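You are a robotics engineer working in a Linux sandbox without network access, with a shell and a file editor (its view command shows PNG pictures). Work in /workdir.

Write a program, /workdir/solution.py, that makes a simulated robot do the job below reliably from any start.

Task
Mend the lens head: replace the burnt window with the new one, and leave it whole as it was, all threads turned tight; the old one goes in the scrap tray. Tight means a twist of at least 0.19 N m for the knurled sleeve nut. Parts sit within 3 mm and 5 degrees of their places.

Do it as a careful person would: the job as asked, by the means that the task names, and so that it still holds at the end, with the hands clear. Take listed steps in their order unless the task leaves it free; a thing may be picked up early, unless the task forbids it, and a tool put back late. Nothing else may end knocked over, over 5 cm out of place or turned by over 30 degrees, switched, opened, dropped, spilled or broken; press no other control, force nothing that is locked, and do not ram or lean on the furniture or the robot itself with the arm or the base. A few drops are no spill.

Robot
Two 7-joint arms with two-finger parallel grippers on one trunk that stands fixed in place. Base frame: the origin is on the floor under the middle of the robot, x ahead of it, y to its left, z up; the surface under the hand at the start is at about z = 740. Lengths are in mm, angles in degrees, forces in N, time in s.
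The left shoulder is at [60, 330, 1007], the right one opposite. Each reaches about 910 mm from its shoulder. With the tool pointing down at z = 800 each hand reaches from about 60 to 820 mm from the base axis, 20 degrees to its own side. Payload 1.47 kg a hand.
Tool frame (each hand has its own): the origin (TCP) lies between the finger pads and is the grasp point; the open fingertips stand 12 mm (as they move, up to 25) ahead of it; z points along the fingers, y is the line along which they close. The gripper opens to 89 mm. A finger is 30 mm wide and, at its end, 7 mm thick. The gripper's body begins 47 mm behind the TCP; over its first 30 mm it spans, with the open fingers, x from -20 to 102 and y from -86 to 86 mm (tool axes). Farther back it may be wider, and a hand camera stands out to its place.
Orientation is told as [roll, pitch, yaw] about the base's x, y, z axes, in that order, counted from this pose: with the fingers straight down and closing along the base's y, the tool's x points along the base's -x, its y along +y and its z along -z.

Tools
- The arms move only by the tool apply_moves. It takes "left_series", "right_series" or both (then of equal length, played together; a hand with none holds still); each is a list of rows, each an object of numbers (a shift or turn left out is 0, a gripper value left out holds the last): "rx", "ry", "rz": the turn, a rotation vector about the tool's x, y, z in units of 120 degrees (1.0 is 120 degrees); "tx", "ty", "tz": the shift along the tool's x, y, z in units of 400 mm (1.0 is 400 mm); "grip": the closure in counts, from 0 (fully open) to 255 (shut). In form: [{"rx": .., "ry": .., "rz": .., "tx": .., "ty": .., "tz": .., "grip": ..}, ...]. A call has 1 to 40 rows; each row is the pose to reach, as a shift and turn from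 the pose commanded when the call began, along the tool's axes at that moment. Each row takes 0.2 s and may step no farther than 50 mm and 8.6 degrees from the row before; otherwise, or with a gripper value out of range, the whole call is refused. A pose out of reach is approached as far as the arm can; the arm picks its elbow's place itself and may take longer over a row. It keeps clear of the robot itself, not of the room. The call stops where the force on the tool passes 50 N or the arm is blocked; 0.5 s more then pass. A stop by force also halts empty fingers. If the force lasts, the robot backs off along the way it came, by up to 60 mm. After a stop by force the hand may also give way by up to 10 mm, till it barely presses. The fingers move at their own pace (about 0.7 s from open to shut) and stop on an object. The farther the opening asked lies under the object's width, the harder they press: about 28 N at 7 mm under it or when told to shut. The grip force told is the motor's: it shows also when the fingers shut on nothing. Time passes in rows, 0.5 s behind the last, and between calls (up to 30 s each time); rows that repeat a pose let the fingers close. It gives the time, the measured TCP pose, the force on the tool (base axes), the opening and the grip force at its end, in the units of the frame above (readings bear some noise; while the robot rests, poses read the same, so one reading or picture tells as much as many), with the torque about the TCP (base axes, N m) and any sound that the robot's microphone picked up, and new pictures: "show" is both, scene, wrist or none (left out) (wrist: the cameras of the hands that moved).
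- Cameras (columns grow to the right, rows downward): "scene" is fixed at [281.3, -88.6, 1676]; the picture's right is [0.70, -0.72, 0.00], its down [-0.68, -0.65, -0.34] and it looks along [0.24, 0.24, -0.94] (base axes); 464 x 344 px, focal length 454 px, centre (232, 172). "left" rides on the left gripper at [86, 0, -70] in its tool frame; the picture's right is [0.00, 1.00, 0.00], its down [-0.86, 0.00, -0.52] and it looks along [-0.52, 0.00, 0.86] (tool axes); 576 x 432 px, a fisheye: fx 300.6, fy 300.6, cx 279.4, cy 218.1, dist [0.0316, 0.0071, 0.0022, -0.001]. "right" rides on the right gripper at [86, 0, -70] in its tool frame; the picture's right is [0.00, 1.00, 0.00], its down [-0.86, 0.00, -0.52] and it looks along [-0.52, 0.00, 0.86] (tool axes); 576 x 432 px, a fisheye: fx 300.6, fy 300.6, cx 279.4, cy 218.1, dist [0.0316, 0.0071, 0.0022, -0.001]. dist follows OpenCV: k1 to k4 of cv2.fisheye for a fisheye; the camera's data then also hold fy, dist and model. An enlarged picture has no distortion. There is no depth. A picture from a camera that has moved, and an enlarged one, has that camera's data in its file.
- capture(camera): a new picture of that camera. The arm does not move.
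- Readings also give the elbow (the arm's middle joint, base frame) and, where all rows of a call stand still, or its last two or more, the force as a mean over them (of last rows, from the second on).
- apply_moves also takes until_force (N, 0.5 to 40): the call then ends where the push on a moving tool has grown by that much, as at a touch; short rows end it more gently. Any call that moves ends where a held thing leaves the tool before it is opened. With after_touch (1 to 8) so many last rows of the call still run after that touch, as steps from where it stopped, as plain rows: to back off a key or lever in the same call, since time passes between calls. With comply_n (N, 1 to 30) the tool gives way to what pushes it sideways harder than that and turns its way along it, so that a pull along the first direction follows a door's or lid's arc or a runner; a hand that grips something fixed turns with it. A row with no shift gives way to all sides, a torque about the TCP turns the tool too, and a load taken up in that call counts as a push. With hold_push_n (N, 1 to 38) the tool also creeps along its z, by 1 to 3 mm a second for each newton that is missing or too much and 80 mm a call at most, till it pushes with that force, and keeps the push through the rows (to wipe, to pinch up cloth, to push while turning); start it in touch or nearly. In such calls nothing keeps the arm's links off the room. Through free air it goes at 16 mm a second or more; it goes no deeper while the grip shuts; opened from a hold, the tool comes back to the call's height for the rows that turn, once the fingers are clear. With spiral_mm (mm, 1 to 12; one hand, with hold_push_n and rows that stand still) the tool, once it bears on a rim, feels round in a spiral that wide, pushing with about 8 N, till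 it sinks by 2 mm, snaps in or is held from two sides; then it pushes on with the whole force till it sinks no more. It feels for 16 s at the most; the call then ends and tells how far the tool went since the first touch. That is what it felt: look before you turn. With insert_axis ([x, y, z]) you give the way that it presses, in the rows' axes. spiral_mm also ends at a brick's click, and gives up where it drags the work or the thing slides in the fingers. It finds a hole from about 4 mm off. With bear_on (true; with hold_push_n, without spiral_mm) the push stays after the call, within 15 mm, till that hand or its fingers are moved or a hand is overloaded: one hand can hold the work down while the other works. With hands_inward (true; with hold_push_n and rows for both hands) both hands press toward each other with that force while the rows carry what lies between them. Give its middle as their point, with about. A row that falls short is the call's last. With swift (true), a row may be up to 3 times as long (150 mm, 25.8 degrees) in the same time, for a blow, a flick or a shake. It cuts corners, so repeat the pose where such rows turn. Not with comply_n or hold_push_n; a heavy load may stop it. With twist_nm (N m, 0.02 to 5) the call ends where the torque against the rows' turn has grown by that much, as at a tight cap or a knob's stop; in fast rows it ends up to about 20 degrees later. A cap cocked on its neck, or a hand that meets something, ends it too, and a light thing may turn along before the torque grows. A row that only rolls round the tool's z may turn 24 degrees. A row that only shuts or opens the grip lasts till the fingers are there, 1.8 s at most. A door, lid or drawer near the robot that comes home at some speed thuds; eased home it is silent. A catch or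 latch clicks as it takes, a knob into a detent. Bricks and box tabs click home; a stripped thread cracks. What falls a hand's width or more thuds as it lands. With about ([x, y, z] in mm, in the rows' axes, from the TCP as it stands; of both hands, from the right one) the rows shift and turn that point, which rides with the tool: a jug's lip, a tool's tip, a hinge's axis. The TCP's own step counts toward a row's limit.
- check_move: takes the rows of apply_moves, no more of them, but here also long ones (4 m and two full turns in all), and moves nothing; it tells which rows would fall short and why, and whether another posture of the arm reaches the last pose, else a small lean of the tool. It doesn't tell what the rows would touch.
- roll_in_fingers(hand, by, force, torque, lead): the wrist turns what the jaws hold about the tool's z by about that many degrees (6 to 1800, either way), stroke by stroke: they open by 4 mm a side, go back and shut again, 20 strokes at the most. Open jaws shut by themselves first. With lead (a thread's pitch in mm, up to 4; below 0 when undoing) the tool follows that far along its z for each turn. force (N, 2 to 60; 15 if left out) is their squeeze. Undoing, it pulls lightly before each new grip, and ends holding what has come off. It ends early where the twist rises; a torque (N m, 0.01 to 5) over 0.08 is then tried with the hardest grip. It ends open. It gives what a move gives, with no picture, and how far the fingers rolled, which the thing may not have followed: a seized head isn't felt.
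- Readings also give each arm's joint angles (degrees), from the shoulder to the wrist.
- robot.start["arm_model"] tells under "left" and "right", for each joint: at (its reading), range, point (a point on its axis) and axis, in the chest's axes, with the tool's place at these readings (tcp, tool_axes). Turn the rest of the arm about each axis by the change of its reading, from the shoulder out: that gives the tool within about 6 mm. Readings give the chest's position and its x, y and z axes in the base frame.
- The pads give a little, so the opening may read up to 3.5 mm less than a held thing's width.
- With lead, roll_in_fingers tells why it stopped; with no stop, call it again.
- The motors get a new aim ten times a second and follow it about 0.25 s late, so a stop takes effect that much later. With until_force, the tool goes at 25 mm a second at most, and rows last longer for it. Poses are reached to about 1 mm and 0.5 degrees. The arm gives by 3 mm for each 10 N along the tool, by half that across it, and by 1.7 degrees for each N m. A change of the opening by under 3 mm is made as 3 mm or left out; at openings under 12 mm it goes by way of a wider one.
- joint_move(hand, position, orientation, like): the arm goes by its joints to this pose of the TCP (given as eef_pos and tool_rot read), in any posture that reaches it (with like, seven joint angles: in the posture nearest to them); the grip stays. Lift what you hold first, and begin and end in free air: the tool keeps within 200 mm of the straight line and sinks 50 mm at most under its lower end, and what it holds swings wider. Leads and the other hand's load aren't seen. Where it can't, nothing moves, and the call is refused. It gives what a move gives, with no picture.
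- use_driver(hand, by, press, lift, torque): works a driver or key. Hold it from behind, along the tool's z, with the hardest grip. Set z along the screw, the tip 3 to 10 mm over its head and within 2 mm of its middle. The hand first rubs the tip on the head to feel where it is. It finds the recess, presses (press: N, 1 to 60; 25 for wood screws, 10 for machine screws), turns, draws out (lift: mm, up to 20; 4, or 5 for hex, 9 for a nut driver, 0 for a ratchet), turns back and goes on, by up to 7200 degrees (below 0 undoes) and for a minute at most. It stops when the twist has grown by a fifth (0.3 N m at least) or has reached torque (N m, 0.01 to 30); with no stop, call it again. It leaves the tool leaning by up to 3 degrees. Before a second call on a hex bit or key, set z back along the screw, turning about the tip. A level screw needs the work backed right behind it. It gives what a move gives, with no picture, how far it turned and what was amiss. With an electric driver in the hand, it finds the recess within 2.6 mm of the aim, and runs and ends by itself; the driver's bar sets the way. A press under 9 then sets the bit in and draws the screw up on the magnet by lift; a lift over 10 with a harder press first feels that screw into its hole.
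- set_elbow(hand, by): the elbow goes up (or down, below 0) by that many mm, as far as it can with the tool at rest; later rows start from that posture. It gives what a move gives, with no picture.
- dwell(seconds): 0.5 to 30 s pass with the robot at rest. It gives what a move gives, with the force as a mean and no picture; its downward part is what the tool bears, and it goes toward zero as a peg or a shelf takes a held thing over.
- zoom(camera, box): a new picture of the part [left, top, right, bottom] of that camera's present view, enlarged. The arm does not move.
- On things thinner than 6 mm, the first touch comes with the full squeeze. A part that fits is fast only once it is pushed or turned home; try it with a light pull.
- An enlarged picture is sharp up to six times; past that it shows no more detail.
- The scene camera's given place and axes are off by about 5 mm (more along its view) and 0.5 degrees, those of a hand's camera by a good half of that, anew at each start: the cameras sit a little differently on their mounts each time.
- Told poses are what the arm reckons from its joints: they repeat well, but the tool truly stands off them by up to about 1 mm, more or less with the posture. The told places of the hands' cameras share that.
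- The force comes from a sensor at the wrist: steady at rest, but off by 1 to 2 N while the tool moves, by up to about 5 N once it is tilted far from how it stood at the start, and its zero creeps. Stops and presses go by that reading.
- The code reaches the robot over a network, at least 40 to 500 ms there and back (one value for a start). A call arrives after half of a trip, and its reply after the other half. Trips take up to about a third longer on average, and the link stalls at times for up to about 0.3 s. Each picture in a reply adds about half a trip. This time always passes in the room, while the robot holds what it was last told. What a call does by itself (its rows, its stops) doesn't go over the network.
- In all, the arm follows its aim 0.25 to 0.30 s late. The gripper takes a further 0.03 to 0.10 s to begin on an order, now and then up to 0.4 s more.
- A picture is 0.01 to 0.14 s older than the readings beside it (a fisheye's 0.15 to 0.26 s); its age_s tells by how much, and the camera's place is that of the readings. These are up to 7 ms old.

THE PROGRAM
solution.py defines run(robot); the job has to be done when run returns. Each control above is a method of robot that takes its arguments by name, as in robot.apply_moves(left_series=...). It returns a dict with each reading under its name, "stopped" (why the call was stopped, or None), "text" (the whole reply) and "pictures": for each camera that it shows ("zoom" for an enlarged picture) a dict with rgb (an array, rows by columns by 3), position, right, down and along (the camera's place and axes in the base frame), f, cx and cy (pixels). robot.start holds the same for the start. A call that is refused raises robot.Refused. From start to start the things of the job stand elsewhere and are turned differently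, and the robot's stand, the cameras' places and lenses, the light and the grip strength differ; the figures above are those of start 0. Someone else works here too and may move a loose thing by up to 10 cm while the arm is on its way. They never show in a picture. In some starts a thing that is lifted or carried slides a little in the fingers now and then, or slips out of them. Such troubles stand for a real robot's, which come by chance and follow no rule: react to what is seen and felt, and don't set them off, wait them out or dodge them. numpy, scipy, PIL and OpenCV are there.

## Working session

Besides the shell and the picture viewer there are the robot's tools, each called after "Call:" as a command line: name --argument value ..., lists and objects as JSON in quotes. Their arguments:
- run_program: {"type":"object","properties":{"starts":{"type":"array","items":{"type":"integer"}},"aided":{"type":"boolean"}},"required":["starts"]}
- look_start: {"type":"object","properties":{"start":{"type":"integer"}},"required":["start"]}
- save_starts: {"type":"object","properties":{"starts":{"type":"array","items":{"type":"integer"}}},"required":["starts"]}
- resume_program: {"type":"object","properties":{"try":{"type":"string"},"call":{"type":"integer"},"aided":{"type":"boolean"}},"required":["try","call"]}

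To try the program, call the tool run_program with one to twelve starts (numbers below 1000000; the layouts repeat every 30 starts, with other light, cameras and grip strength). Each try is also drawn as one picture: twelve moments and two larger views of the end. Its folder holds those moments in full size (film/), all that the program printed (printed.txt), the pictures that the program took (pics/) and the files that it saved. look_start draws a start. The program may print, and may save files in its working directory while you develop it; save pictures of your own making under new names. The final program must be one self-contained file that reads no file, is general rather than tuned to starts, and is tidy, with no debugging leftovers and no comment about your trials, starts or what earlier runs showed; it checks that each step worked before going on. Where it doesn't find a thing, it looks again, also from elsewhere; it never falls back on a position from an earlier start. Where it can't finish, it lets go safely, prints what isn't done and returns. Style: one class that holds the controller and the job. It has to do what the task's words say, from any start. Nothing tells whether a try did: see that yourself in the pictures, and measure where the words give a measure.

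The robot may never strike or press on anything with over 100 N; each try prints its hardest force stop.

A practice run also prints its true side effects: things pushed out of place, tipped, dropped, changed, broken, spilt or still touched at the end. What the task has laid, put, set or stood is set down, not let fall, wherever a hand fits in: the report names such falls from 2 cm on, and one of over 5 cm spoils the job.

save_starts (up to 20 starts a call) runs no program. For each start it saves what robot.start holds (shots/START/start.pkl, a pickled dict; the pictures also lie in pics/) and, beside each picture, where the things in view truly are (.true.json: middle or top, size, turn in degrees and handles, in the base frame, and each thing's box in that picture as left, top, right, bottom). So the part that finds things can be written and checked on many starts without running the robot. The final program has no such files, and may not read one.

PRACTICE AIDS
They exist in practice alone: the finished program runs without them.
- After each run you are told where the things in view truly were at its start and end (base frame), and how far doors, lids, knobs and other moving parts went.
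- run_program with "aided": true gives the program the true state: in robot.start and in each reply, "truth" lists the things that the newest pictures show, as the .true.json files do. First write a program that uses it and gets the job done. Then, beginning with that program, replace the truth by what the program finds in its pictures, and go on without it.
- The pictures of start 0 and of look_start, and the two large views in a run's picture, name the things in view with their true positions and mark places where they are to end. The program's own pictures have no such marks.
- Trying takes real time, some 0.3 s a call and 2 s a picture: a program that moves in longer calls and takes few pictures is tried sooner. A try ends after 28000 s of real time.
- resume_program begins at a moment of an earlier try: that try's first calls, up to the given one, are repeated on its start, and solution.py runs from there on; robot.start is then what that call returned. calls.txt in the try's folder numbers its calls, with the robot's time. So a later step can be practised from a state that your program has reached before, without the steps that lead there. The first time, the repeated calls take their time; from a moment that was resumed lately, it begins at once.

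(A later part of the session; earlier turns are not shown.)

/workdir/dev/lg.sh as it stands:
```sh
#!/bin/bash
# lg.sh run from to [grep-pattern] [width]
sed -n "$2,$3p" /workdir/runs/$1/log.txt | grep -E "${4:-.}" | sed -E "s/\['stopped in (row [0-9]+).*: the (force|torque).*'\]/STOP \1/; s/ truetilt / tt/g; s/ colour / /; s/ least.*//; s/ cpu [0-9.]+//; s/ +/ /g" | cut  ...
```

```bash
cd /workdir; sed -n 712,730p runs/023_start91/log.txt | sed -E 's/ +/ /g' | cut -c1-330; echo; cat runs/01[89]*/log.txt runs/02[013]*/log.txt | grep -c "< lower_onto_head  = True"; for f in runs/01[89]*/log.txt runs/02[013]*/log.txt; do grep -B4 "< lower_onto_head  = False" $f | grep -E "STOP|stopped|recognise" | sed -E "s/\['stopped in (row [0-9]+).*: the (force|torque).*'\]/STOP \1/; s/ +/ /g" | cut -c1-190 | sed "s|^|$(basename $(dirname $f))|"; done
```

```text
 > draw_off (right, <nozzle [346. 215.1 752.2] tilt 0.5 hd 62 m 0.91 err [0.1 0.2 0.2] truetilt 0>)
 #333 437.8 r 4 [345.8, 214.9, 788.1] [0.0, 0.0, -29.9] F [0.3, -0.5, -1.2] Tz 0.0 gap 40.1 J7 -83.5 el 1196 nozzle [346 215 778] t0
 < draw_off = True cpu 0.0
 < pick = grasp(yaw -30 pitch 0->0 end False depth 12 open 57 cost 4) cpu 1.1
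 > lower_onto_head (right)
 #334 439.8 r 7 [345.2, 215.3, 902.4] [-0.1, 0.1, -29.9] F [0.3, -0.1, -1.5] Tz 0.0 gap 40.1 J7 -84.9 el 1229 nozzle [346 215 892] t0
 #335 442.7 r 12 [467.5, 31.3, 903.2] [-0.1, -0.2, -30.0] F [-0.2, -0.2, 0.4] Tz 0.0 gap 17.3 J7 -107.0 el 1270 ['stopped in row 12 (right hand): the held thing left the tool; the commanded pose is now th'] nozzle [468 31 868] t0
PRINT Taking stock again: the right hand was stopped: stopped in row 12 (right hand): the held thing left the tool; the commanded pose is now the measured one
> empty_hand ()
 < reaches (right, [353.5 -78. 780.3], R(yaw -60 pitch 0.0)) = True cpu 0.0
 < free_place (right, 0) = ([354. -78. 752.], R(yaw -60 pitch 0.0)) cpu 0.1
 > set_down (right, [354. -78. 752.], R(yaw -60 pitch 0.0))
 #338 445.6 r 9 [417.3, -17.2, 902.5] [-0.2, -0.2, -43.2] F [-0.1, -0.3, -0.4] Tz 0.02 gap 0.0 J7 -95.0 el 1294 ['stopped in row 4 (right hand): the held thing left the tool; the commanded pose is now the'] new [406 -4 770] t130; ring [383 -35 768] t133; nozzle [379 -68 769] t105
PRINT Taking stock again: the right hand was stopped: stopped in row 4 (right hand): the held thing left the tool; the commanded pose is now the measured one
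> empty_hand ()
 truth: new [405 4 769] t133; ring [379 -43 761] t180; nozzle [431 -57 766] t116
 #340 448.2 r 1 g212 [417.3, -17.2, 902.5] [-0.3, -0.2, -43.0] F [0.1, -0.1, -0.4] Tz 0.01 gap 15.0 J7 -95.1 el 1294 
 #341 449.6 r 4 [417.0, -17.1, 952.5] [-0.2, -0.2, -43.0] F [0.3, -0.3, -0.1] Tz -0.01 gap 15.0 J7 -95.4 el 1298 
 #342 450.8 r 1 g54 [417.0, -17.5, 952.0] [-0.3, -0.2, -43.0] F [0.1, -0.2, -0.5] Tz 0.0 gap 70.0 J7 -95.5 el 1297 

182
018_start45 recognise view98 <body+neck+new+ring+nozzle [516.3 -20.9 752.9] tilt 0.4 hd -57 m 0.86 err [ 0.4 -1.1 0.9] truetilt 0> colour True least 0.42
018_start45 #608 892.7 r 31 [516.4, -21.1, 859.8] [0.2, -0.3, -60.2] F [3.0, 2.9, -2.2] Tz -0.02 gap 53.1 J7 -48.8 el 1149 STOP row 29 nut [516 -20 846] t0
018_start45 recognise view101 <body+neck+new+ring+nozzle [516.9 -21.6 752.7] tilt 0.5 hd 169 m 0.87 err [ 0.7 -1.6 0.7] truetilt 0> colour True least 0.42
018_start45 #615 906.8 r 31 [516.6, -22.1, 860.3] [0.0, -0.1, -60.1] F [0.1, 0.4, 0.0] Tz 0.02 gap 52.4 J7 -49.4 el 1149 STOP row 29 nut [516 -21 846] t0
018_start45 recognise view104 <body+neck+new+ring+nozzle [516.5 -21.4 752.8] tilt 0.2 hd -63 m 0.86 err [ 0.5 -0.5 0.8] truetilt 0> colour True least 0.42
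018_start45 #622 920.9 r 31 [516.4, -22.2, 860.9] [0.2, 0.1, -59.7] F [0.5, 0.2, -0.4] Tz -0.02 gap 52.0 J7 -50.0 el 1151 STOP row 29 nut [516 -21 846] t0
018_start45 #658 973.0 r 31 [516.2, -21.4, 860.4] [0.0, -0.1, -45.0] F [0.1, 0.4, 0.1] Tz 0.02 gap 52.0 J7 -64.4 el 1150 STOP row 29 nut [516 -21 846] t0
018_start45 recognise view115 <body+neck+new+ring+nozzle [516.5 -21.7 752.7] tilt 0.2 hd -53 m 0.86 err [ 0.6 -0.8 0.7] truetilt 0> colour True least 0.42
018_start45 #665 987.0 r 31 [516.0, -21.6, 860.3] [0.0, -0.1, -45.0] F [0.2, 0.2, 0.1] Tz -0.02 gap 52.0 J7 -64.6 el 1152 STOP row 29 nut [516 -21 846] t0
018_start45 recognise view117 <body+neck+new+ring+nozzle [516.1 -21.8 752.6] tilt 0.2 hd -58 m 0.86 err [ 0.2 -0.9 0.6] truetilt 0> colour True least 0.42
018_start45 #671 999.8 r 31 [515.8, -21.9, 860.4] [0.0, -0.1, -45.0] F [0.0, 0.5, 0.2] Tz -0.02 gap 52.0 J7 -64.7 el 1154 STOP row 29 nut [515 -21 846] t0; head [515 -21 791] t0
018_start45 recognise view125 <body+neck+new+ring+nozzle [515.8 -22.1 752.5] tilt 0.2 hd -29 m 0.87 err [ 0.9 -1.2 0.5] truetilt 0> colour True least 0.42
018_start45 #706 1051.9 r 31 [515.5, -21.6, 860.2] [0.1, -0.1, -75.0] F [0.3, 0.1, -0.1] Tz -0.03 gap 53.1 J7 -37.5 el 1176 STOP row 29 nut [515 -21 846] t0
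018_start45 recognise view127 <body+neck+new+ring+nozzle [516.5 -22.9 752.2] tilt 0.8 hd 135 m 0.88 err [ 1.3 -1.7 0.2] truetilt 0> colour True least 0.42
018_start45 #712 1064.7 r 30 [515.6, -22.7, 860.6] [-0.1, 0.4, -75.4] F [-0.5, 0.4, 0.1] Tz 0.0 gap 52.9 J7 -37.4 el 1177 STOP row 28 nozzle [516 -22 868] t0; nut [515 -22 846] t0
018_start45 recognise view140 <body+neck+new+ring+nozzle [515.7 -21.8 752.6] tilt 0.8 hd 43 m 0.83 err [ 1. -1.5 0.6] truetilt 0> colour True least 0.42
018_start45 #755 1125.0 r 30 [515.5, -20.8, 860.2] [0.2, -0.2, -29.9] F [0.9, 1.4, -2.3] Tz -0.01 gap 52.0 J7 -80.2 el 1159 STOP row 28 nut [515 -20 846] t0
018_start45 recognise view161 <body+neck+new+ring+nozzle [516. -21.5 752.5] tilt 0.2 hd 10 m 0.87 err [ 1.1 -1.4 0.5] truetilt 0> colour True least 0.42
018_start45 #867 1325.8 r 31 [515.9, -21.8, 860.7] [0.3, -0.2, -60.2] F [0.1, 0.7, -1.0] Tz 0.0 gap 52.9 J7 -51.6 el 1173 STOP row 29 nut [515 -21 847] t0
018_start45 recognise view164 <body+neck+new+ring+nozzle [516.2 -21.6 752.5] tilt 0.1 hd -13 m 0.87 err [ 1.3 -0.6 0.5] truetilt 0> colour True least 0.42
018_start45 #874 1339.8 r 31 [515.7, -21.7, 860.0] [0.2, 0.3, -60.1] F [0.5, 0.7, -0.4] Tz 0.0 gap 52.9 J7 -51.8 el 1172 STOP row 29 nut [515 -21 846] t0
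018_start45 recognise view167 <body+neck+new+ring+nozzle [516.1 -21.8 752.5] tilt 0.1 hd 19 m 0.87 err [ 1.2 -0.8 0.5] truetilt 0> colour True least 0.42
018_start45 #881 1354.0 r 31 [515.5, -21.3, 860.2] [0.0, -0.3, -60.1] F [0.3, -0.1, 0.0] Tz -0.04 gap 52.9 J7 -51.7 el 1172 STOP row 29 nut [515 -21 846] t0
018_start45 recognise view176 <body+neck+new+ring+nozzle [515.7 -22.2 752.4] tilt 0.2 hd -167 m 0.86 err [ 0.6 -1.2 0.4] truetilt 0> colour True least 0.42
018_start45 #917 1407.9 r 31 [515.5, -21.6, 859.9] [-0.1, -0.3, -45.3] F [0.8, 0.3, 0.1] Tz -0.02 gap 53.1 J7 -66.7 el 1175 STOP row 29 ring [515 -22 847] t0; nozzle [515 -22 868] t0; nut [515 -21 846]
018_start45 recognise view179 <body+neck+new+ring+nozzle [515.9 -21.9 752.7] tilt 0.1 hd -166 m 0.86 err [ 0.8 -0.9 0.7] truetilt 0> colour True least 0.42
018_start45 #924 1422.5 r 31 [515.7, -22.3, 860.3] [-0.1, -0.3, -45.3] F [1.0, 1.3, -2.3] Tz 0.0 gap 53.1 J7 -66.7 el 1173 STOP row 29 nut [515 -21 846] t0
018_start45 recognise view182 <body+neck+new+ring+nozzle [515.4 -22.8 752.5] tilt 0.2 hd 18 m 0.85 err [ 0.5 -0.8 0.5] truetilt 0> colour True least 0.42
018_start45 #931 1436.8 r 31 [515.6, -22.9, 860.3] [-0.1, 0.2, -44.8] F [0.7, 1.4, -2.2] Tz 0.01 gap 53.1 J7 -67.4 el 1172 STOP row 29 nut [515 -22 846] t0
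018_start45 recognise view189 <body+neck+new+ring+nozzle [515.2 -22.9 752. ] tilt 0.5 hd 34 m 0.87 err [ 0.4 -0.7 0. ] truetilt 0> colour True least 0.42
018_start45 #966 1495.1 r 30 [515.3, -23.1, 860.2] [-0.1, 0.2, -75.1] F [4.0, 3.3, -2.4] Tz -0.03 gap 54.1 J7 -41.1 el 1200 STOP row 28 nut [515 -22 846] t0
018_start45 recognise view191 <body+neck+new+ring+nozzle [515.5 -22.6 752.4] tilt 0.1 hd -104 m 0.88 err [ 0.5 -0.7 0.4] truetilt 0> colour True least 0.42
018_start45 #972 1508.2 r 31 [515.1, -23.5, 860.6] [-0.1, 0.3, -75.1] F [0.8, 0.4, 0.1] Tz 0.01 gap 54.1 J7 -40.7 el 1196 STOP row 29 new [515 -23 834] t0; nut [515 -22 846] t0
018_start45 recognise view193 <body+neck+new+ring+nozzle [515.4 -22.9 752.3] tilt 0.2 hd -43 m 0.88 err [ 0.5 -0.9 0.3] truetilt 0> colour True least 0.42
018_start45 #978 1521.1 r 31 [515.2, -23.7, 860.6] [0.2, 0.2, -75.2] F [0.4, 0.6, 0.5] Tz 0.0 gap 54.1 J7 -40.1 el 1195 STOP row 29 nut [515 -22 846] t0
018_start45 recognise view200 <body+neck+new+ring+nozzle [515.7 -23.1 752.9] tilt 0.2 hd -109 m 0.85 err [ 0.6 -1.2 0.9] truetilt 0> colour True least 0.42
018_start45 #1011 1571.7 r 31 [515.3, -22.9, 859.9] [-0.1, 0.2, -30.1] F [0.5, 0.0, 0.1] Tz -0.02 gap 53.6 J7 -83.2 el 1181 STOP row 29 nut [515 -22 846] t0
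018_start45 recognise view202 <body+neck+new+ring+nozzle [515.6 -23.3 752.5] tilt 0.0 hd -95 m 0.85 err [ 0.6 -1.3 0.5] truetilt 0> colour True least 0.42
018_start45 #1017 1584.5 r 30 [515.4, -22.7, 859.8] [-0.2, -0.2, -29.6] F [0.6, 0.0, 0.2] Tz 0.0 gap 53.6 J7 -83.1 el 1180 STOP row 28 nut [515 -22 846] t0
018_start45 #1145 1809.0 r 31 [515.0, -23.7, 861.1] [0.2, 0.0, -60.1] F [2.1, 1.9, -0.9] Tz -0.01 gap 53.6 J7 -51.2 el 1168 STOP row 29 nut [515 -23 846] t0
018_start45 recognise view238 <body+neck+new+ring+nozzle [515.5 -23.3 752.8] tilt 0.2 hd -113 m 0.87 err [ 0.5 -0.4 0.8] truetilt 0> colour True least 0.42
018_start45 #1289 2041.3 r 30 [515.1, -22.8, 860.4] [-0.2, 0.2, -45.0] F [1.3, -0.1, 0.5] Tz -0.02 gap 52.4 J7 -64.1 el 1147 STOP row 28 nut [515 -23 846] t0
018_start45 recognise view240 <body+neck+new+ring+nozzle [515.6 -23.8 752.6] tilt 0.4 hd 58 m 0.87 err [ 0.8 -0.7 0.6] truetilt 0> colour True least 0.42
018_start45 #1295 2054.0 r 30 [515.3, -23.3, 860.6] [0.2, -0.3, -45.0] F [1.4, 1.3, -2.0] Tz -0.01 gap 52.0 J7 -64.0 el 1150 STOP row 28 nut [515 -23 846] t0
018_start45 recognise view243 <body+neck+new+ring+nozzle [515.9 -23.9 752.6] tilt 0.3 hd 90 m 0.86 err [ 0.9 -0.7 0.6] truetilt 0> colour True least 0.42
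018_start45 #1302 2067.9 r 31 [515.5, -23.6, 860.6] [0.3, 0.0, -45.0] F [0.5, 0.7, 0.4] Tz -0.01 gap 52.0 J7 -64.4 el 1151 STOP row 29 ring [515 -24 847] t0; nozzle [515 -24 868] t0; nut [515 -23 846] 
018_start45 recognise view261 <body+neck+new+ring+nozzle [515.6 -24.1 752.2] tilt 0.3 hd 64 m 0.86 err [ 0.6 -0.9 0.2] truetilt 0> colour True least 0.42
018_start45 #1384 2175.6 r 31 [515.2, -23.9, 860.1] [0.0, 0.2, -74.7] F [1.5, 0.1, 0.5] Tz -0.01 gap 53.6 J7 -38.6 el 1182 STOP row 29 nut [515 -23 846] t0
018_start45 recognise view263 <body+neck+new+ring+nozzle [515. -24.2 752.6] tilt 0.3 hd 69 m 0.87 err [ 0.1 -1. 0.6] truetilt 0> colour True least 0.42
018_start45 #1390 2188.4 r 31 [514.9, -23.6, 860.3] [-0.2, 0.1, -75.2] F [1.3, -0.3, 0.6] Tz -0.03 gap 53.6 J7 -38.1 el 1181 STOP row 29 nut [515 -23 846] t0
018_start45 recognise view265 <body+neck+new+ring+nozzle [515.2 -24.6 752.3] tilt 0.3 hd 100 m 0.87 err [ 1.1 -1.4 0.3] truetilt 0> colour True least 0.42
018_start45 #1396 2201.4 r 31 [514.4, -24.3, 860.7] [0.3, -0.1, -75.2] F [1.8, 0.5, 0.1] Tz -0.04 gap 53.6 J7 -37.6 el 1182 STOP row 29 nut [514 -23 846] t0
018_start45 recognise view272 <body+neck+new+ring+nozzle [514.8 -24.7 752.3] tilt 0.3 hd -155 m 0.84 err [ 0.7 -0.8 0.3] truetilt 0> colour True least 0.42
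018_start45 #1430 2252.6 r 30 [514.2, -24.1, 860.1] [0.1, 0.2, -30.2] F [1.1, 0.2, 0.5] Tz 0.0 gap 53.1 J7 -80.8 el 1165 STOP row 28 nut [514 -24 846] t0
018_start45 recognise view274 <body+neck+new+ring+nozzle [514.9 -24.8 752.9] tilt 0.5 hd -145 m 0.85 err [ 0.7 -0.9 0.9] truetilt 0> colour True least 0.42
018_start45 #1436 2265.5 r 31 [514.2, -24.1, 860.6] [-0.2, -0.3, -29.6] F [0.8, -0.2, 0.4] Tz 0.0 gap 52.4 J7 -81.2 el 1165 STOP row 29 nut [514 -24 846] t0
018_start45 recognise view276 <body+neck+new+ring+nozzle [514.8 -24.8 752.6] tilt 0.3 hd -119 m 0.84 err [ 0.7 -0.9 0.6] truetilt 0> colour True least 0.42
018_start45 #1442 2278.3 r 30 [514.3, -24.6, 860.7] [0.1, -0.3, -29.7] F [1.3, 0.1, 0.2] Tz -0.01 gap 52.0 J7 -81.1 el 1166 STOP row 28 nut [514 -24 846] t0
018_start45 recognise view284 <body+neck+new+ring+nozzle [514.4 -24.9 752.5] tilt 0.2 hd -46 m 0.86 err [ 0.5 -0.9 0.5] truetilt 0> colour True least 0.42
018_start45 #1477 2337.3 r 31 [513.9, -24.2, 859.8] [-0.3, 0.1, -60.0] F [0.8, -0.3, 0.6] Tz -0.03 gap 52.4 J7 -54.8 el 1191 STOP row 29 nut [514 -24 846] t0
018_start45 recognise view287 <body+neck+new+ring+nozzle [514.3 -25.1 752.5] tilt 0.2 hd -50 m 0.87 err [ 0.3 -1.1 0.5] truetilt 0> colour True least 0.42
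018_start45 #1484 2351.3 r 31 [513.5, -24.8, 859.9] [0.2, 0.2, -60.0] F [1.6, 0.6, -2.0] Tz -0.04 gap 52.0 J7 -54.2 el 1190 STOP row 29 nut [514 -25 846] t0
018_start45 recognise view333 <body+neck+new+ring+nozzle [513.3 -26.5 752.6] tilt 0.5 hd 15 m 0.88 err [ 0.5 -0.5 0.6] truetilt 0> colour True least 0.42
018_start45 #1744 2780.6 r 31 [513.1, -26.0, 859.4] [0.2, -0.1, -74.9] F [4.7, 2.8, -1.4] Tz -0.05 gap 53.6 J7 -36.8 el 1174 STOP row 29 nut [513 -26 846] t0
018_start45 recognise view335 <body+neck+new+ring+nozzle [513.4 -27. 752.4] tilt 0.1 hd 88 m 0.87 err [ 0.4 -1. 0.4] truetilt 0> colour True least 0.42
018_start45 #1750 2793.3 r 30 [513.0, -26.5, 859.6] [-0.4, 0.1, -74.9] F [2.0, -0.2, 0.6] Tz -0.02 gap 53.6 J7 -37.3 el 1174 STOP row 28 nut [513 -26 846] t0
018_start45 recognise view337 <body+neck+new+ring+nozzle [512.9 -26.6 752.8] tilt 0.3 hd -57 m 0.87 err [ 1. -0.8 0.8] truetilt 0> colour True least 0.42
018_start45 #1756 2806.1 r 31 [512.6, -26.4, 859.6] [-0.1, 0.1, -75.2] F [2.8, 0.8, -1.1] Tz -0.04 gap 53.6 J7 -36.8 el 1175 STOP row 29 nut [512 -26 846] t0
018_start45 recognise view346 <body+neck+new+ring+nozzle [511.9 -28.4 752.6] tilt 0.4 hd 42 m 0.85 err [ 1. -1.2 0.6] truetilt 0> colour True least 0.42
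018_start45 #1793 2859.4 r 31 [511.3, -27.7, 860.1] [0.3, -0.1, -30.3] F [2.3, 1.0, -1.4] Tz -0.03 gap 53.6 J7 -79.7 el 1161 STOP row 29 nut [511 -27 846] t0
018_start45 recognise view348 <body+neck+new+ring+nozzle [512.2 -28.4 752.6] tilt 0.2 hd 71 m 0.85 err [ 1.2 -1.3 0.6] truetilt 0> colour True least 0.42
018_start45 #1799 2872.3 r 31 [511.5, -27.5, 860.4] [0.0, -0.5, -29.9] F [2.0, 1.1, -1.5] Tz -0.02 gap 53.1 J7 -80.0 el 1162 STOP row 29 nut [511 -27 846] t0
018_start45 recognise view350 <body+neck+new+ring+nozzle [512.3 -28.3 752.4] tilt 0.2 hd 95 m 0.85 err [ 1.3 -1.2 0.4] truetilt 0> colour True least 0.42
018_start45 #1805 2885.2 r 31 [511.7, -27.7, 860.5] [0.3, 0.1, -30.2] F [1.5, 0.2, 1.1] Tz -0.02 gap 53.1 J7 -80.2 el 1162 STOP row 29 nut [512 -27 846] t0
020_start63 recognise view48 <body+neck [417.7 30.9 751.9] tilt 0.2 hd 140 m 0.78 err [ 0.6 0.9 -0.1] truetilt 0> colour True least 0.42
020_start63 #192 271.8 r 7 [417.5, 30.1, 855.6] [0.1, 0.0, -45.3] F [-0.3, 0.7, -0.7] Tz 0.0 gap 40.4 J7 -80.3 el 1272 STOP row 4 new [418 30 838] t0
020_start66 recognise view77 <body+neck+new+ring+nozzle [566.1 -18.8 751.8] tilt 0.5 hd 19 m 0.81 err [-0.6 1.3 -0.2] truetilt 0> colour True least 0.42
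020_start66 #309 553.7 r 31 [566.1, -18.7, 864.2] [0.0, 0.3, -59.8] F [0.5, 0.2, -1.4] Tz 0.01 gap 52.0 J7 -105.1 el 1218 STOP row 28 ring [566 -20 847] t0; nozzle [566 -20 868] t0; nut [567 -20 846] t
020_start69 recognise view80 <body+neck [565.1 -20.1 752. ] tilt 0.6 hd 139 m 0.78 err [-2.1 0.1 -0. ] truetilt 0> colour True least 0.42
020_start69 #272 398.5 r 7 [565.6, -18.9, 855.7] [0.1, -0.3, -30.0] F [0.0, -0.3, -0.4] Tz -0.01 gap 40.7 J7 -124.1 el 1233 STOP row 5 new [568 -20 838] t5
020_start69 recognise view84 <body+neck [565. -20.2 751.9] tilt 0.7 hd 136 m 0.75 err [-2.3 0.1 -0.1] truetilt 0> colour True least 0.42
020_start69 #281 406.3 r 7 [563.9, -18.4, 854.9] [0.2, -5.4, -30.0] F [-0.3, -0.6, -0.7] Tz 0.0 gap 40.7 J7 -119.6 el 1237 STOP row 5 new [568 -21 838] t4
020_start71 recognise view35 <body+neck [516.8 -71. 751.6] tilt 0.4 hd 141 m 0.83 err [-0.3 -0.9 -0.4] truetilt 0> colour True least 0.42
020_start71 #146 227.1 r 7 [518.3, -70.2, 856.1] [0.0, 0.4, -45.1] F [-0.1, -0.3, -0.2] Tz 0.01 gap 40.3 J7 -111.2 el 1268 STOP row 5 new [517 -70 838] t1
021_start48 recognise view42 <body+neck [418.3 27.7 751.3] tilt 0.3 hd -173 m 0.80 err [ 1.2 -2.4 -0.7] truetilt 0> colour True least 0.42
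021_start48 #178 282.7 r 7 [418.7, 27.7, 854.9] [0.1, 0.1, -45.0] F [0.3, -0.1, -0.1] Tz 0.01 gap 40.3 J7 -79.6 el 1272 STOP row 5 new [417 29 839] t0
021_start79 #382 528.0 r 31 [417.3, -68.3, 862.6] [-0.1, 0.1, -45.2] F [-0.1, 0.2, -0.8] Tz -0.02 gap 53.5 J7 -107.5 el 1292 STOP row 29 nut [418 -69 849] t0
023_start105 recognise view36 <body+neck+new [519.7 -19.8 752.5] tilt 0.3 hd 154 m 0.82 err [2.6 0.3 0.5] truetilt 0> colour True least 0.42
023_start105 #163 265.3 r 7 [519.7, -20.8, 868.9] [-0.1, 0.2, -30.0] F [0.0, 0.4, -1.7] Tz 0.0 gap 40.8 J7 -120.2 el 1258 STOP row 5 ring [518 -20 851] t1; nozzle [519 -20 872] t1
```

```bash
cd /workdir; grep -h -A3 "left the tool; the commanded pose is now the'\|left the tool; the commanded pose is now t'\|left the tool; the commanded pose is now th'" runs/01[5-9]*/log.txt runs/02[013]*/log.txt | grep -E "left the tool.*'\]" | sed -E "s/\['(heard: thud)?.*'\]/\1/; s/ +/ /g" | cut -c1-200 | head -60; grep -n "DROP\|PRINT" runs/023_start128/log.txt | cut -c1-140; grep -n "tray \[" runs/023_start128/log.txt | sed -E 's/ +/ /g' | cut -c1-260
```

```text
 #132 191.6 r 4 [485.7, -205.5, 790.0] [-0.2, -0.1, -34.9] F [-0.4, -1.0, 0.7] Tz 0.01 gap 29.2 J7 -103.6 el 1260 
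 #55 91.1 r 7 [452.5, -50.1, 827.5] [-0.1, -0.3, -30.1] F [0.1, 0.1, -0.2] Tz 0.0 gap 0.0 J7 -70.8 el 1138 nut [452 -50 777] t0
 #77 118.1 r 8 [496.1, -127.9, 887.7] [0.4, 0.1, -59.8] F [0.2, 0.4, -0.1] Tz 0.0 gap 4.0 J7 -55.5 el 1174 heard: thud ring [ 491 -116 774] t116; nozzle [ 479 -131 766] t116
 #165 330.8 r 6 [520.8, -186.6, 876.0] [0.0, 0.0, -4.8] F [-0.6, 0.0, -0.4] Tz 0.01 gap 19.2 J7 -163.6 el 1287 new [ 518 -189 761] t0
 #166 240.2 r 6 [470.4, -171.7, 861.0] [-0.2, -0.1, -44.7] F [0.3, 0.0, 0.2] Tz 0.0 gap 0.0 J7 -71.0 el 1167 ring [ 466 -169 761] t0
 #310 538.3 r 7 [329.2, -260.6, 876.8] [-0.2, -24.9, -140.9] F [0.2, -0.8, 0.1] Tz -0.07 gap 0.0 J7 -7.5 el 1302 nozzle [ 325 -263 758] t180
 #174 253.4 r 8 [409.1, -14.2, 941.3] [0.0, -0.1, -30.0] F [0.1, 0.0, 1.1] Tz -0.01 gap 0.0 J7 -107.5 el 1298 nut [435 48 779] t90
 #319 465.2 r 8 [408.6, -24.5, 916.0] [0.0, 0.2, -44.9] F [0.0, -0.1, -0.2] Tz 0.01 gap 0.0 J7 -56.0 el 1194 nut [397 -35 777] t0
 #189 270.8 r 6 [488.9, -140.1, 877.0] [0.2, 0.0, -45.3] F [0.3, 0.0, -0.2] Tz 0.0 gap 0.0 J7 -73.5 el 1200 ring [ 485 -142 761] t0; nozzle [ 489 -136 785] t11
 #175 290.1 r 6 [503.6, -153.0, 863.0] [0.3, 0.0, -30.1] F [-0.4, -0.2, 0.1] Tz 0.0 gap 0.0 J7 -145.4 el 1275 new [ 496 -155 761] t0
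 #247 438.2 r 8 [452.3, -51.3, 905.8] [-0.1, 0.1, -35.1] F [-0.5, -0.9, 0.3] Tz 0.01 gap 0.0 J7 -117.1 el 1290 nut [454 -51 777] t0
 #283 500.1 r 8 [472.4, -107.8, 897.4] [-0.1, 0.3, -29.9] F [0.4, 0.4, 0.2] Tz -0.01 gap 0.0 J7 -127.2 el 1293 nut [ 474 -110 777] t0
 #133 199.6 r 6 [506.5, -238.7, 877.6] [-0.3, -0.3, -60.0] F [-0.3, -0.8, 0.1] Tz 0.0 gap 0.0 J7 -112.0 el 1295 new [ 518 -220 761] t0
 #55 102.8 r 7 [408.8, -69.2, 831.6] [-0.1, -0.3, -29.9] F [-0.2, -0.1, 0.1] Tz -0.01 gap 0.0 J7 -114.6 el 1293 nut [409 -66 777] t0
 #182 327.3 r 5 [512.6, -76.3, 877.9] [-0.2, 0.0, -85.4] F [0.0, 0.0, 0.1] Tz 0.01 gap 10.3 J7 -70.0 el 1275 new [528 -75 777] t0
 #131 194.8 r 15 [416.2, -163.2, 878.5] [-0.2, 0.0, -60.1] F [-0.2, 0.1, -0.3] Tz 0.01 gap 0.0 J7 -94.8 el 1303 heard: thud new [ 418 -205 761] t0
 #304 420.3 r 7 [297.3, 33.4, 884.9] [0.0, -0.1, -59.9] F [-0.4, 0.1, 0.2] Tz 0.0 gap 0.0 J7 -63.3 el 1300 nozzle [293 31 770] t0
 #201 283.1 r 6 [383.9, 146.2, 885.2] [-0.1, 0.0, 144.1] F [0.1, -0.1, -0.1] Tz -0.01 gap 0.0 J7 98.8 el 1249 new [400 135 761] t180
 #335 438.0 r 6 [405.6, -55.3, 896.1] [-0.1, 65.0, -127.2] F [-1.6, -0.3, -0.3] Tz -0.11 gap 0.0 J7 -157.5 el 1304 ring [418 -37 770] t31; nozzle [ 391 -128 767] t117
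 #479 610.3 r 8 [371.1, 112.9, 882.8] [0.2, 0.1, -59.7] F [0.1, -0.1, -0.3] Tz 0.01 gap 0.0 J7 -60.5 el 1267 nut [369 107 777] t0
 #54 99.1 r 7 [353.3, -68.2, 871.4] [0.1, 0.2, -30.1] F [0.0, 0.8, 0.2] Tz 0.02 gap 0.0 J7 -111.0 el 1304 heard: thud nut [355 -68 777] t0
 #182 330.3 r 8 [407.8, 3.0, 937.5] [0.1, 0.2, -30.2] F [0.2, -0.6, 0.0] Tz 0.0 gap 0.0 J7 -85.2 el 1269 heard: thud nut [408 2 777] t0
 #203 334.1 r 8 [306.5, 28.2, 906.2] [0.3, 0.0, -45.1] F [-0.3, -0.3, -0.1] Tz -0.01 gap 0.0 J7 -80.4 el 1301 nut [306 29 777] t0
 #242 399.2 r 8 [307.7, 31.2, 932.5] [0.0, -0.3, -30.1] F [-0.2, 0.0, 0.3] Tz -0.01 gap 0.0 J7 -96.1 el 1303 nut [296 19 777] t0
 #224 329.0 r 5 [476.1, -35.1, 878.8] [0.1, 0.0, -81.8] F [0.0, -0.8, 0.4] Tz -0.01 gap 0.0 J7 -39.1 el 1248 burnt [447 -17 773] t45
 #59 99.0 r 7 [354.6, 30.5, 828.7] [0.1, 0.1, -30.0] F [0.1, 0.2, 0.4] Tz 0.0 gap 0.0 J7 -98.3 el 1285 nut [354 30 777] t0
 #335 442.7 r 12 [467.5, 31.3, 903.2] [-0.1, -0.2, -30.0] F [-0.2, -0.2, 0.4] Tz 0.0 gap 17.3 J7 -107.0 el 1270 nozzle [468 31 868] t0
 #338 445.6 r 9 [417.3, -17.2, 902.5] [-0.2, -0.2, -43.2] F [-0.1, -0.3, -0.4] Tz 0.02 gap 0.0 J7 -95.0 el 1294 new [406 -4 770] t130; ring [383 -35 768] t133; nozzle [379 -68 769] t105
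 #468 622.7 r 5 [477.5, -191.2, 883.2] [0.2, 0.3, -95.1] F [0.0, 0.0, -0.4] Tz 0.01 gap 18.7 J7 -66.5 el 1298 heard: thud new [ 487 -147 772] t113
 #521 699.4 r 12 [412.2, -100.8, 885.1] [-0.1, 32.9, -160.0] F [-1.4, -0.7, -0.7] Tz 0.03 gap 0.0 J7 66.9 el 1303 heard: thud new [ 441 -132 763] t175
 #574 776.3 r 5 [483.5, -193.2, 884.8] [0.2, 0.4, -95.9] F [-0.1, 0.0, 0.1] Tz 0.01 gap 10.5 J7 -59.3 el 1295 heard: thud new [ 484 -196 773] t90
 #662 884.5 r 6 [353.7, -6.3, 878.4] [-0.1, 0.0, -50.3] F [-0.3, 0.3, -0.1] Tz 0.01 gap 0.0 J7 -82.3 el 1298 new [339 -22 761] t0
136:    DROP <ring+nozzle [ 407.7 -168.   862.1] tilt 0.2 hd -170 m 0.00> 4 5
138:PRINT Taking stock again: dropped on purpose 1
216:  DROP <burnt [517.7 -71.7 851.1] tilt 0.2 hd -82 m 0.00> 12 13
218:PRINT Taking stock again: dropped on purpose 2
306:      DROP <burnt [506.6 166.3 864.6] tilt 155.9 hd 179 m 0.00> 1 4
308:PRINT Taking stock again: dropped on purpose 3
555:  PRINT The lens head is mended.
307: #140 250.5 l 4 [506.0, 166.0, 878.3] [-0.1, -0.1, 86.8] F [-0.2, 0.1, -0.2] Tz 0.01 gap 48.4 J7 -77.1 el 1290 ['heard: thud'] burnt [504 143 765] t180; tray [522 173 766] t0
```

```bash
cd /workdir; sh dev/lg.sh 023_start128 214 375 '^ *#|DROP|PRINT|> scrap|> put_by|plan_grasp|behold =|> fit_on|tray' 200 | head -70; cat runs/023_start128/printed.txt
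```

```text
 #107 187.2 l 2 [517.8, -71.5, 878.2] [0.0, 0.1, 85.0] F [-0.2, 0.3, 0.0] Tz -0.01 gap 40.7 J7 -52.5 el 1230 burnt [517 -70 861] t0
 DROP <burnt [517.7 -71.7 851.1] tilt 0.2 hd -82 m 0.00> 12 13
 #108 190.8 l 13 [525.0, 172.9, 878.1] [-0.1, 0.1, 85.0] F [0.3, 0.0, 0.4] Tz 0.0 gap 48.8 J7 -76.7 el 1285 ['heard: thud'] burnt [512 166 765] t180
PRINT Taking stock again: dropped on purpose 2
 #111 196.1 l 5 [525.6, 172.6, 951.6] [-0.1, 0.1, 85.0] F [0.4, 0.4, -0.1] Tz 0.01 gap 48.8 J7 -76.5 el 1293 
 #112 197.3 l 1 g54 [525.6, 172.6, 951.4] [-0.1, 0.1, 85.0] F [0.1, 0.6, 0.0] Tz 0.01 gap 70.0 J7 -76.5 el 1293 
 #113 199.9 l 9 [329.4, 379.6, 1062.7] [0.1, -0.1, 50.0] F [0.1, 0.2, 0.4] Tz 0.01 gap 70.0 J7 -126.0 el 1254 
 #114 203.1 r 11 [518.6, -70.4, 946.3] [0.1, 0.1, -45.1] F [-0.3, -0.1, -0.4] Tz 0.0 gap 70.4 J7 -117.5 el 1274 
 #116 212.5 r 6 [506.3, -71.2, 1021.7] [-0.4, 0.0, -7.5] F [-0.2, -0.1, -0.3] Tz 0.0 gap 70.4 J7 -148.4 el 1288 
 < map_tray (view27) = True
 tray namespace(floor=array([523.5, 172.5, 755.7]), yaw=np.float64(90.0)) [527.0, 175.0, 766.0]
 #123 222.8 r 10 [328.5, -380.1, 1060.1] [0.4, 0.0, -49.9] F [-0.2, 0.0, 0.0] Tz 0.01 gap 70.4 J7 -107.3 el 1210 
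< plan_grasp (left, <burnt [510. 165. 774.1] tilt 179.7 hd 55 m 0.89 err [-1.9 -1. -0.4] tt180>) = grasp(yaw 0 pitch -25->65 end False depth 12 open 57 cost 77)
> scrap ()
 < plan_grasp (left, <burnt [510. 165. 774.1] tilt 179.7 hd 55 m 0.89 err [-1.9 -1. -0.4] tt180>) = grasp(yaw 0 pitch -25->65 end False depth 12 open 57 cost 77)
 > put_by (<burnt [510. 165. 774.1] tilt 179.7 hd 55 m 0.89 err [-1.9 -1. -0.4] tt180>)
 < plan_grasp (left, <burnt [510. 165. 774.1] tilt 179.7 hd 55 m 0.89 err [-1.9 -1. -0.4] tt180>) = grasp(yaw 0 pitch -25->65 end False depth 12 open 57 cost 77)
 < plan_grasp (left, <burnt [510. 165. 774.1] tilt 179.7 hd 55 m 0.89 err [-1.9 -1. -0.4] tt180>) = grasp(yaw 0 pitch -25->65 end False depth 12 open 57 cost 77)
 #127 232.0 l 4 [329.7, 379.7, 1063.0] [0.4, 0.1, 0.0] F [0.0, 0.6, 0.6] Tz 0.0 gap 70.0 J7 -166.7 el 1239 
 #128 234.6 l 9 [502.8, 163.7, 878.7] [-0.1, -24.8, 0.2] F [-0.5, 0.4, 0.5] Tz -0.01 gap 70.0 J7 -130.2 el 1302 
 #129 236.0 l 3 [504.1, 165.7, 814.9] [-0.3, -25.1, -0.1] F [-0.3, 0.2, 0.2] Tz -0.01 gap 70.0 J7 -120.0 el 1289 
 #130 237.2 l 1 g91 [504.1, 165.7, 814.9] [-0.3, -25.1, -0.1] F [-0.1, 0.4, 0.2] Tz -0.03 gap 56.8 J7 -120.1 el 1289 
 #133 240.4 l 7 [506.4, 165.1, 786.5] [-0.3, -25.1, -0.1] F [0.1, 0.6, 0.0] Tz 0.01 gap 56.8 J7 -114.1 el 1277 
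 #134 241.6 l 2 [505.4, 165.6, 786.4] [-0.3, -25.1, -0.1] F [0.2, 0.7, 0.2] Tz -0.04 gap 56.8 J7 -113.9 el 1277 
 #135 243.3 l 1 g255 [504.9, 165.1, 786.3] [-0.3, -25.1, -0.1] F [-0.1, 0.4, 0.3] Tz -0.03 gap 40.0 J7 -113.7 el 1277 
 #136 244.9 l 4 [505.2, 165.8, 793.8] [-0.3, -25.1, -0.1] F [-0.1, 0.3, 0.1] Tz -0.02 gap 40.0 J7 -115.3 el 1280 burnt [512 166 773] t180
 #138 247.1 l 5 [504.3, 165.0, 879.9] [-0.3, -25.0, -0.1] F [-0.3, 0.3, -0.2] Tz -0.02 gap 40.0 J7 -131.3 el 1302 burnt [512 165 859] t180
 #139 248.9 l 5 [505.1, 165.9, 878.7] [-0.1, -0.3, -0.3] F [0.1, 0.0, 0.2] Tz 0.01 gap 40.0 J7 -162.7 el 1291 burnt [503 166 856] t155
 DROP <burnt [506.6 166.3 864.6] tilt 155.9 hd 179 m 0.00> 1 4
 #140 250.5 l 4 [506.0, 166.0, 878.3] [-0.1, -0.1, 86.8] F [-0.2, 0.1, -0.2] Tz 0.01 gap 48.4 J7 -77.1 el 1290 ['heard: thud'] burnt [504 143 765] t180; tray [522 173 766] t0
PRINT Taking stock again: dropped on purpose 3
 #143 255.9 l 5 [505.1, 165.8, 952.1] [-0.1, -0.1, 86.4] F [0.1, 0.3, 0.0] Tz 0.01 gap 48.4 J7 -74.0 el 1298 
 #144 257.3 l 1 g54 [505.1, 165.8, 952.0] [-0.1, -0.1, 86.5] F [0.0, 0.4, 0.3] Tz 0.0 gap 70.4 J7 -74.1 el 1298 
 #145 260.0 l 9 [328.9, 380.5, 1061.2] [-0.2, -0.2, 50.3] F [-0.2, 0.1, 0.1] Tz 0.0 gap 70.4 J7 -111.2 el 1224 
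 #146 263.2 r 11 [517.0, -71.3, 946.0] [0.0, -0.1, -75.4] F [-0.2, -0.3, -0.4] Tz 0.01 gap 70.4 J7 -81.8 el 1280 
 #148 270.5 r 4 [517.2, -71.9, 946.0] [0.0, 0.1, -22.2] F [-0.3, -0.2, -0.1] Tz 0.01 gap 70.4 J7 -134.1 el 1282 
 #149 271.9 r 3 [505.6, -69.8, 1022.3] [-0.1, 0.1, -22.8] F [-0.2, -0.3, -0.2] Tz 0.01 gap 70.4 J7 -130.2 el 1290 
 < map_tray (view35) = True
 tray namespace(floor=array([519. , 169.5, 755.7]), yaw=np.float64(90.0)) [522.0, 173.0, 766.0]
> fit_on (new)
 < plan_grasp (right, <new [ 467.6 -296.2 750.6] tilt 0.1 hd 139 m 0.91 err [-0.4 -1.1 -1.4] tt0>) = grasp(yaw -75 pitch 0->0 end False depth 12 open 57 cost 4)
 < plan_grasp (right, <new [ 467.6 -296.2 750.6] tilt 0.1 hd 139 m 0.91 err [-0.4 -1.1 -1.4] tt0>) = grasp(yaw -75 pitch 0->0 end False depth 12 open 57 cost 4)
 #157 280.6 r 4 [505.8, -69.9, 1022.1] [-0.2, 0.0, -75.0] F [-0.3, -0.2, -0.3] Tz 0.01 gap 70.4 J7 -78.4 el 1289 
 #158 283.1 r 8 [468.4, -296.9, 877.5] [-0.2, 0.1, -74.9] F [0.0, -0.3, -0.4] Tz 0.01 gap 70.4 J7 -95.7 el 1302 
 #159 284.5 r 3 [468.1, -296.4, 806.8] [0.4, 0.0, -75.0] F [-0.2, -0.5, -0.3] Tz 0.01 gap 70.4 J7 -107.5 el 1293 
 #160 285.7 r 1 g91 [467.8, -295.9, 806.7] [0.5, 0.0, -75.0] F [-0.3, -0.4, -0.2] Tz 0.01 gap 57.2 J7 -107.4 el 1293 
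Taking stock again: dropped on purpose 1
Taking stock again: dropped on purpose 2
Taking stock again: dropped on purpose 3
The lens head is mended.
```

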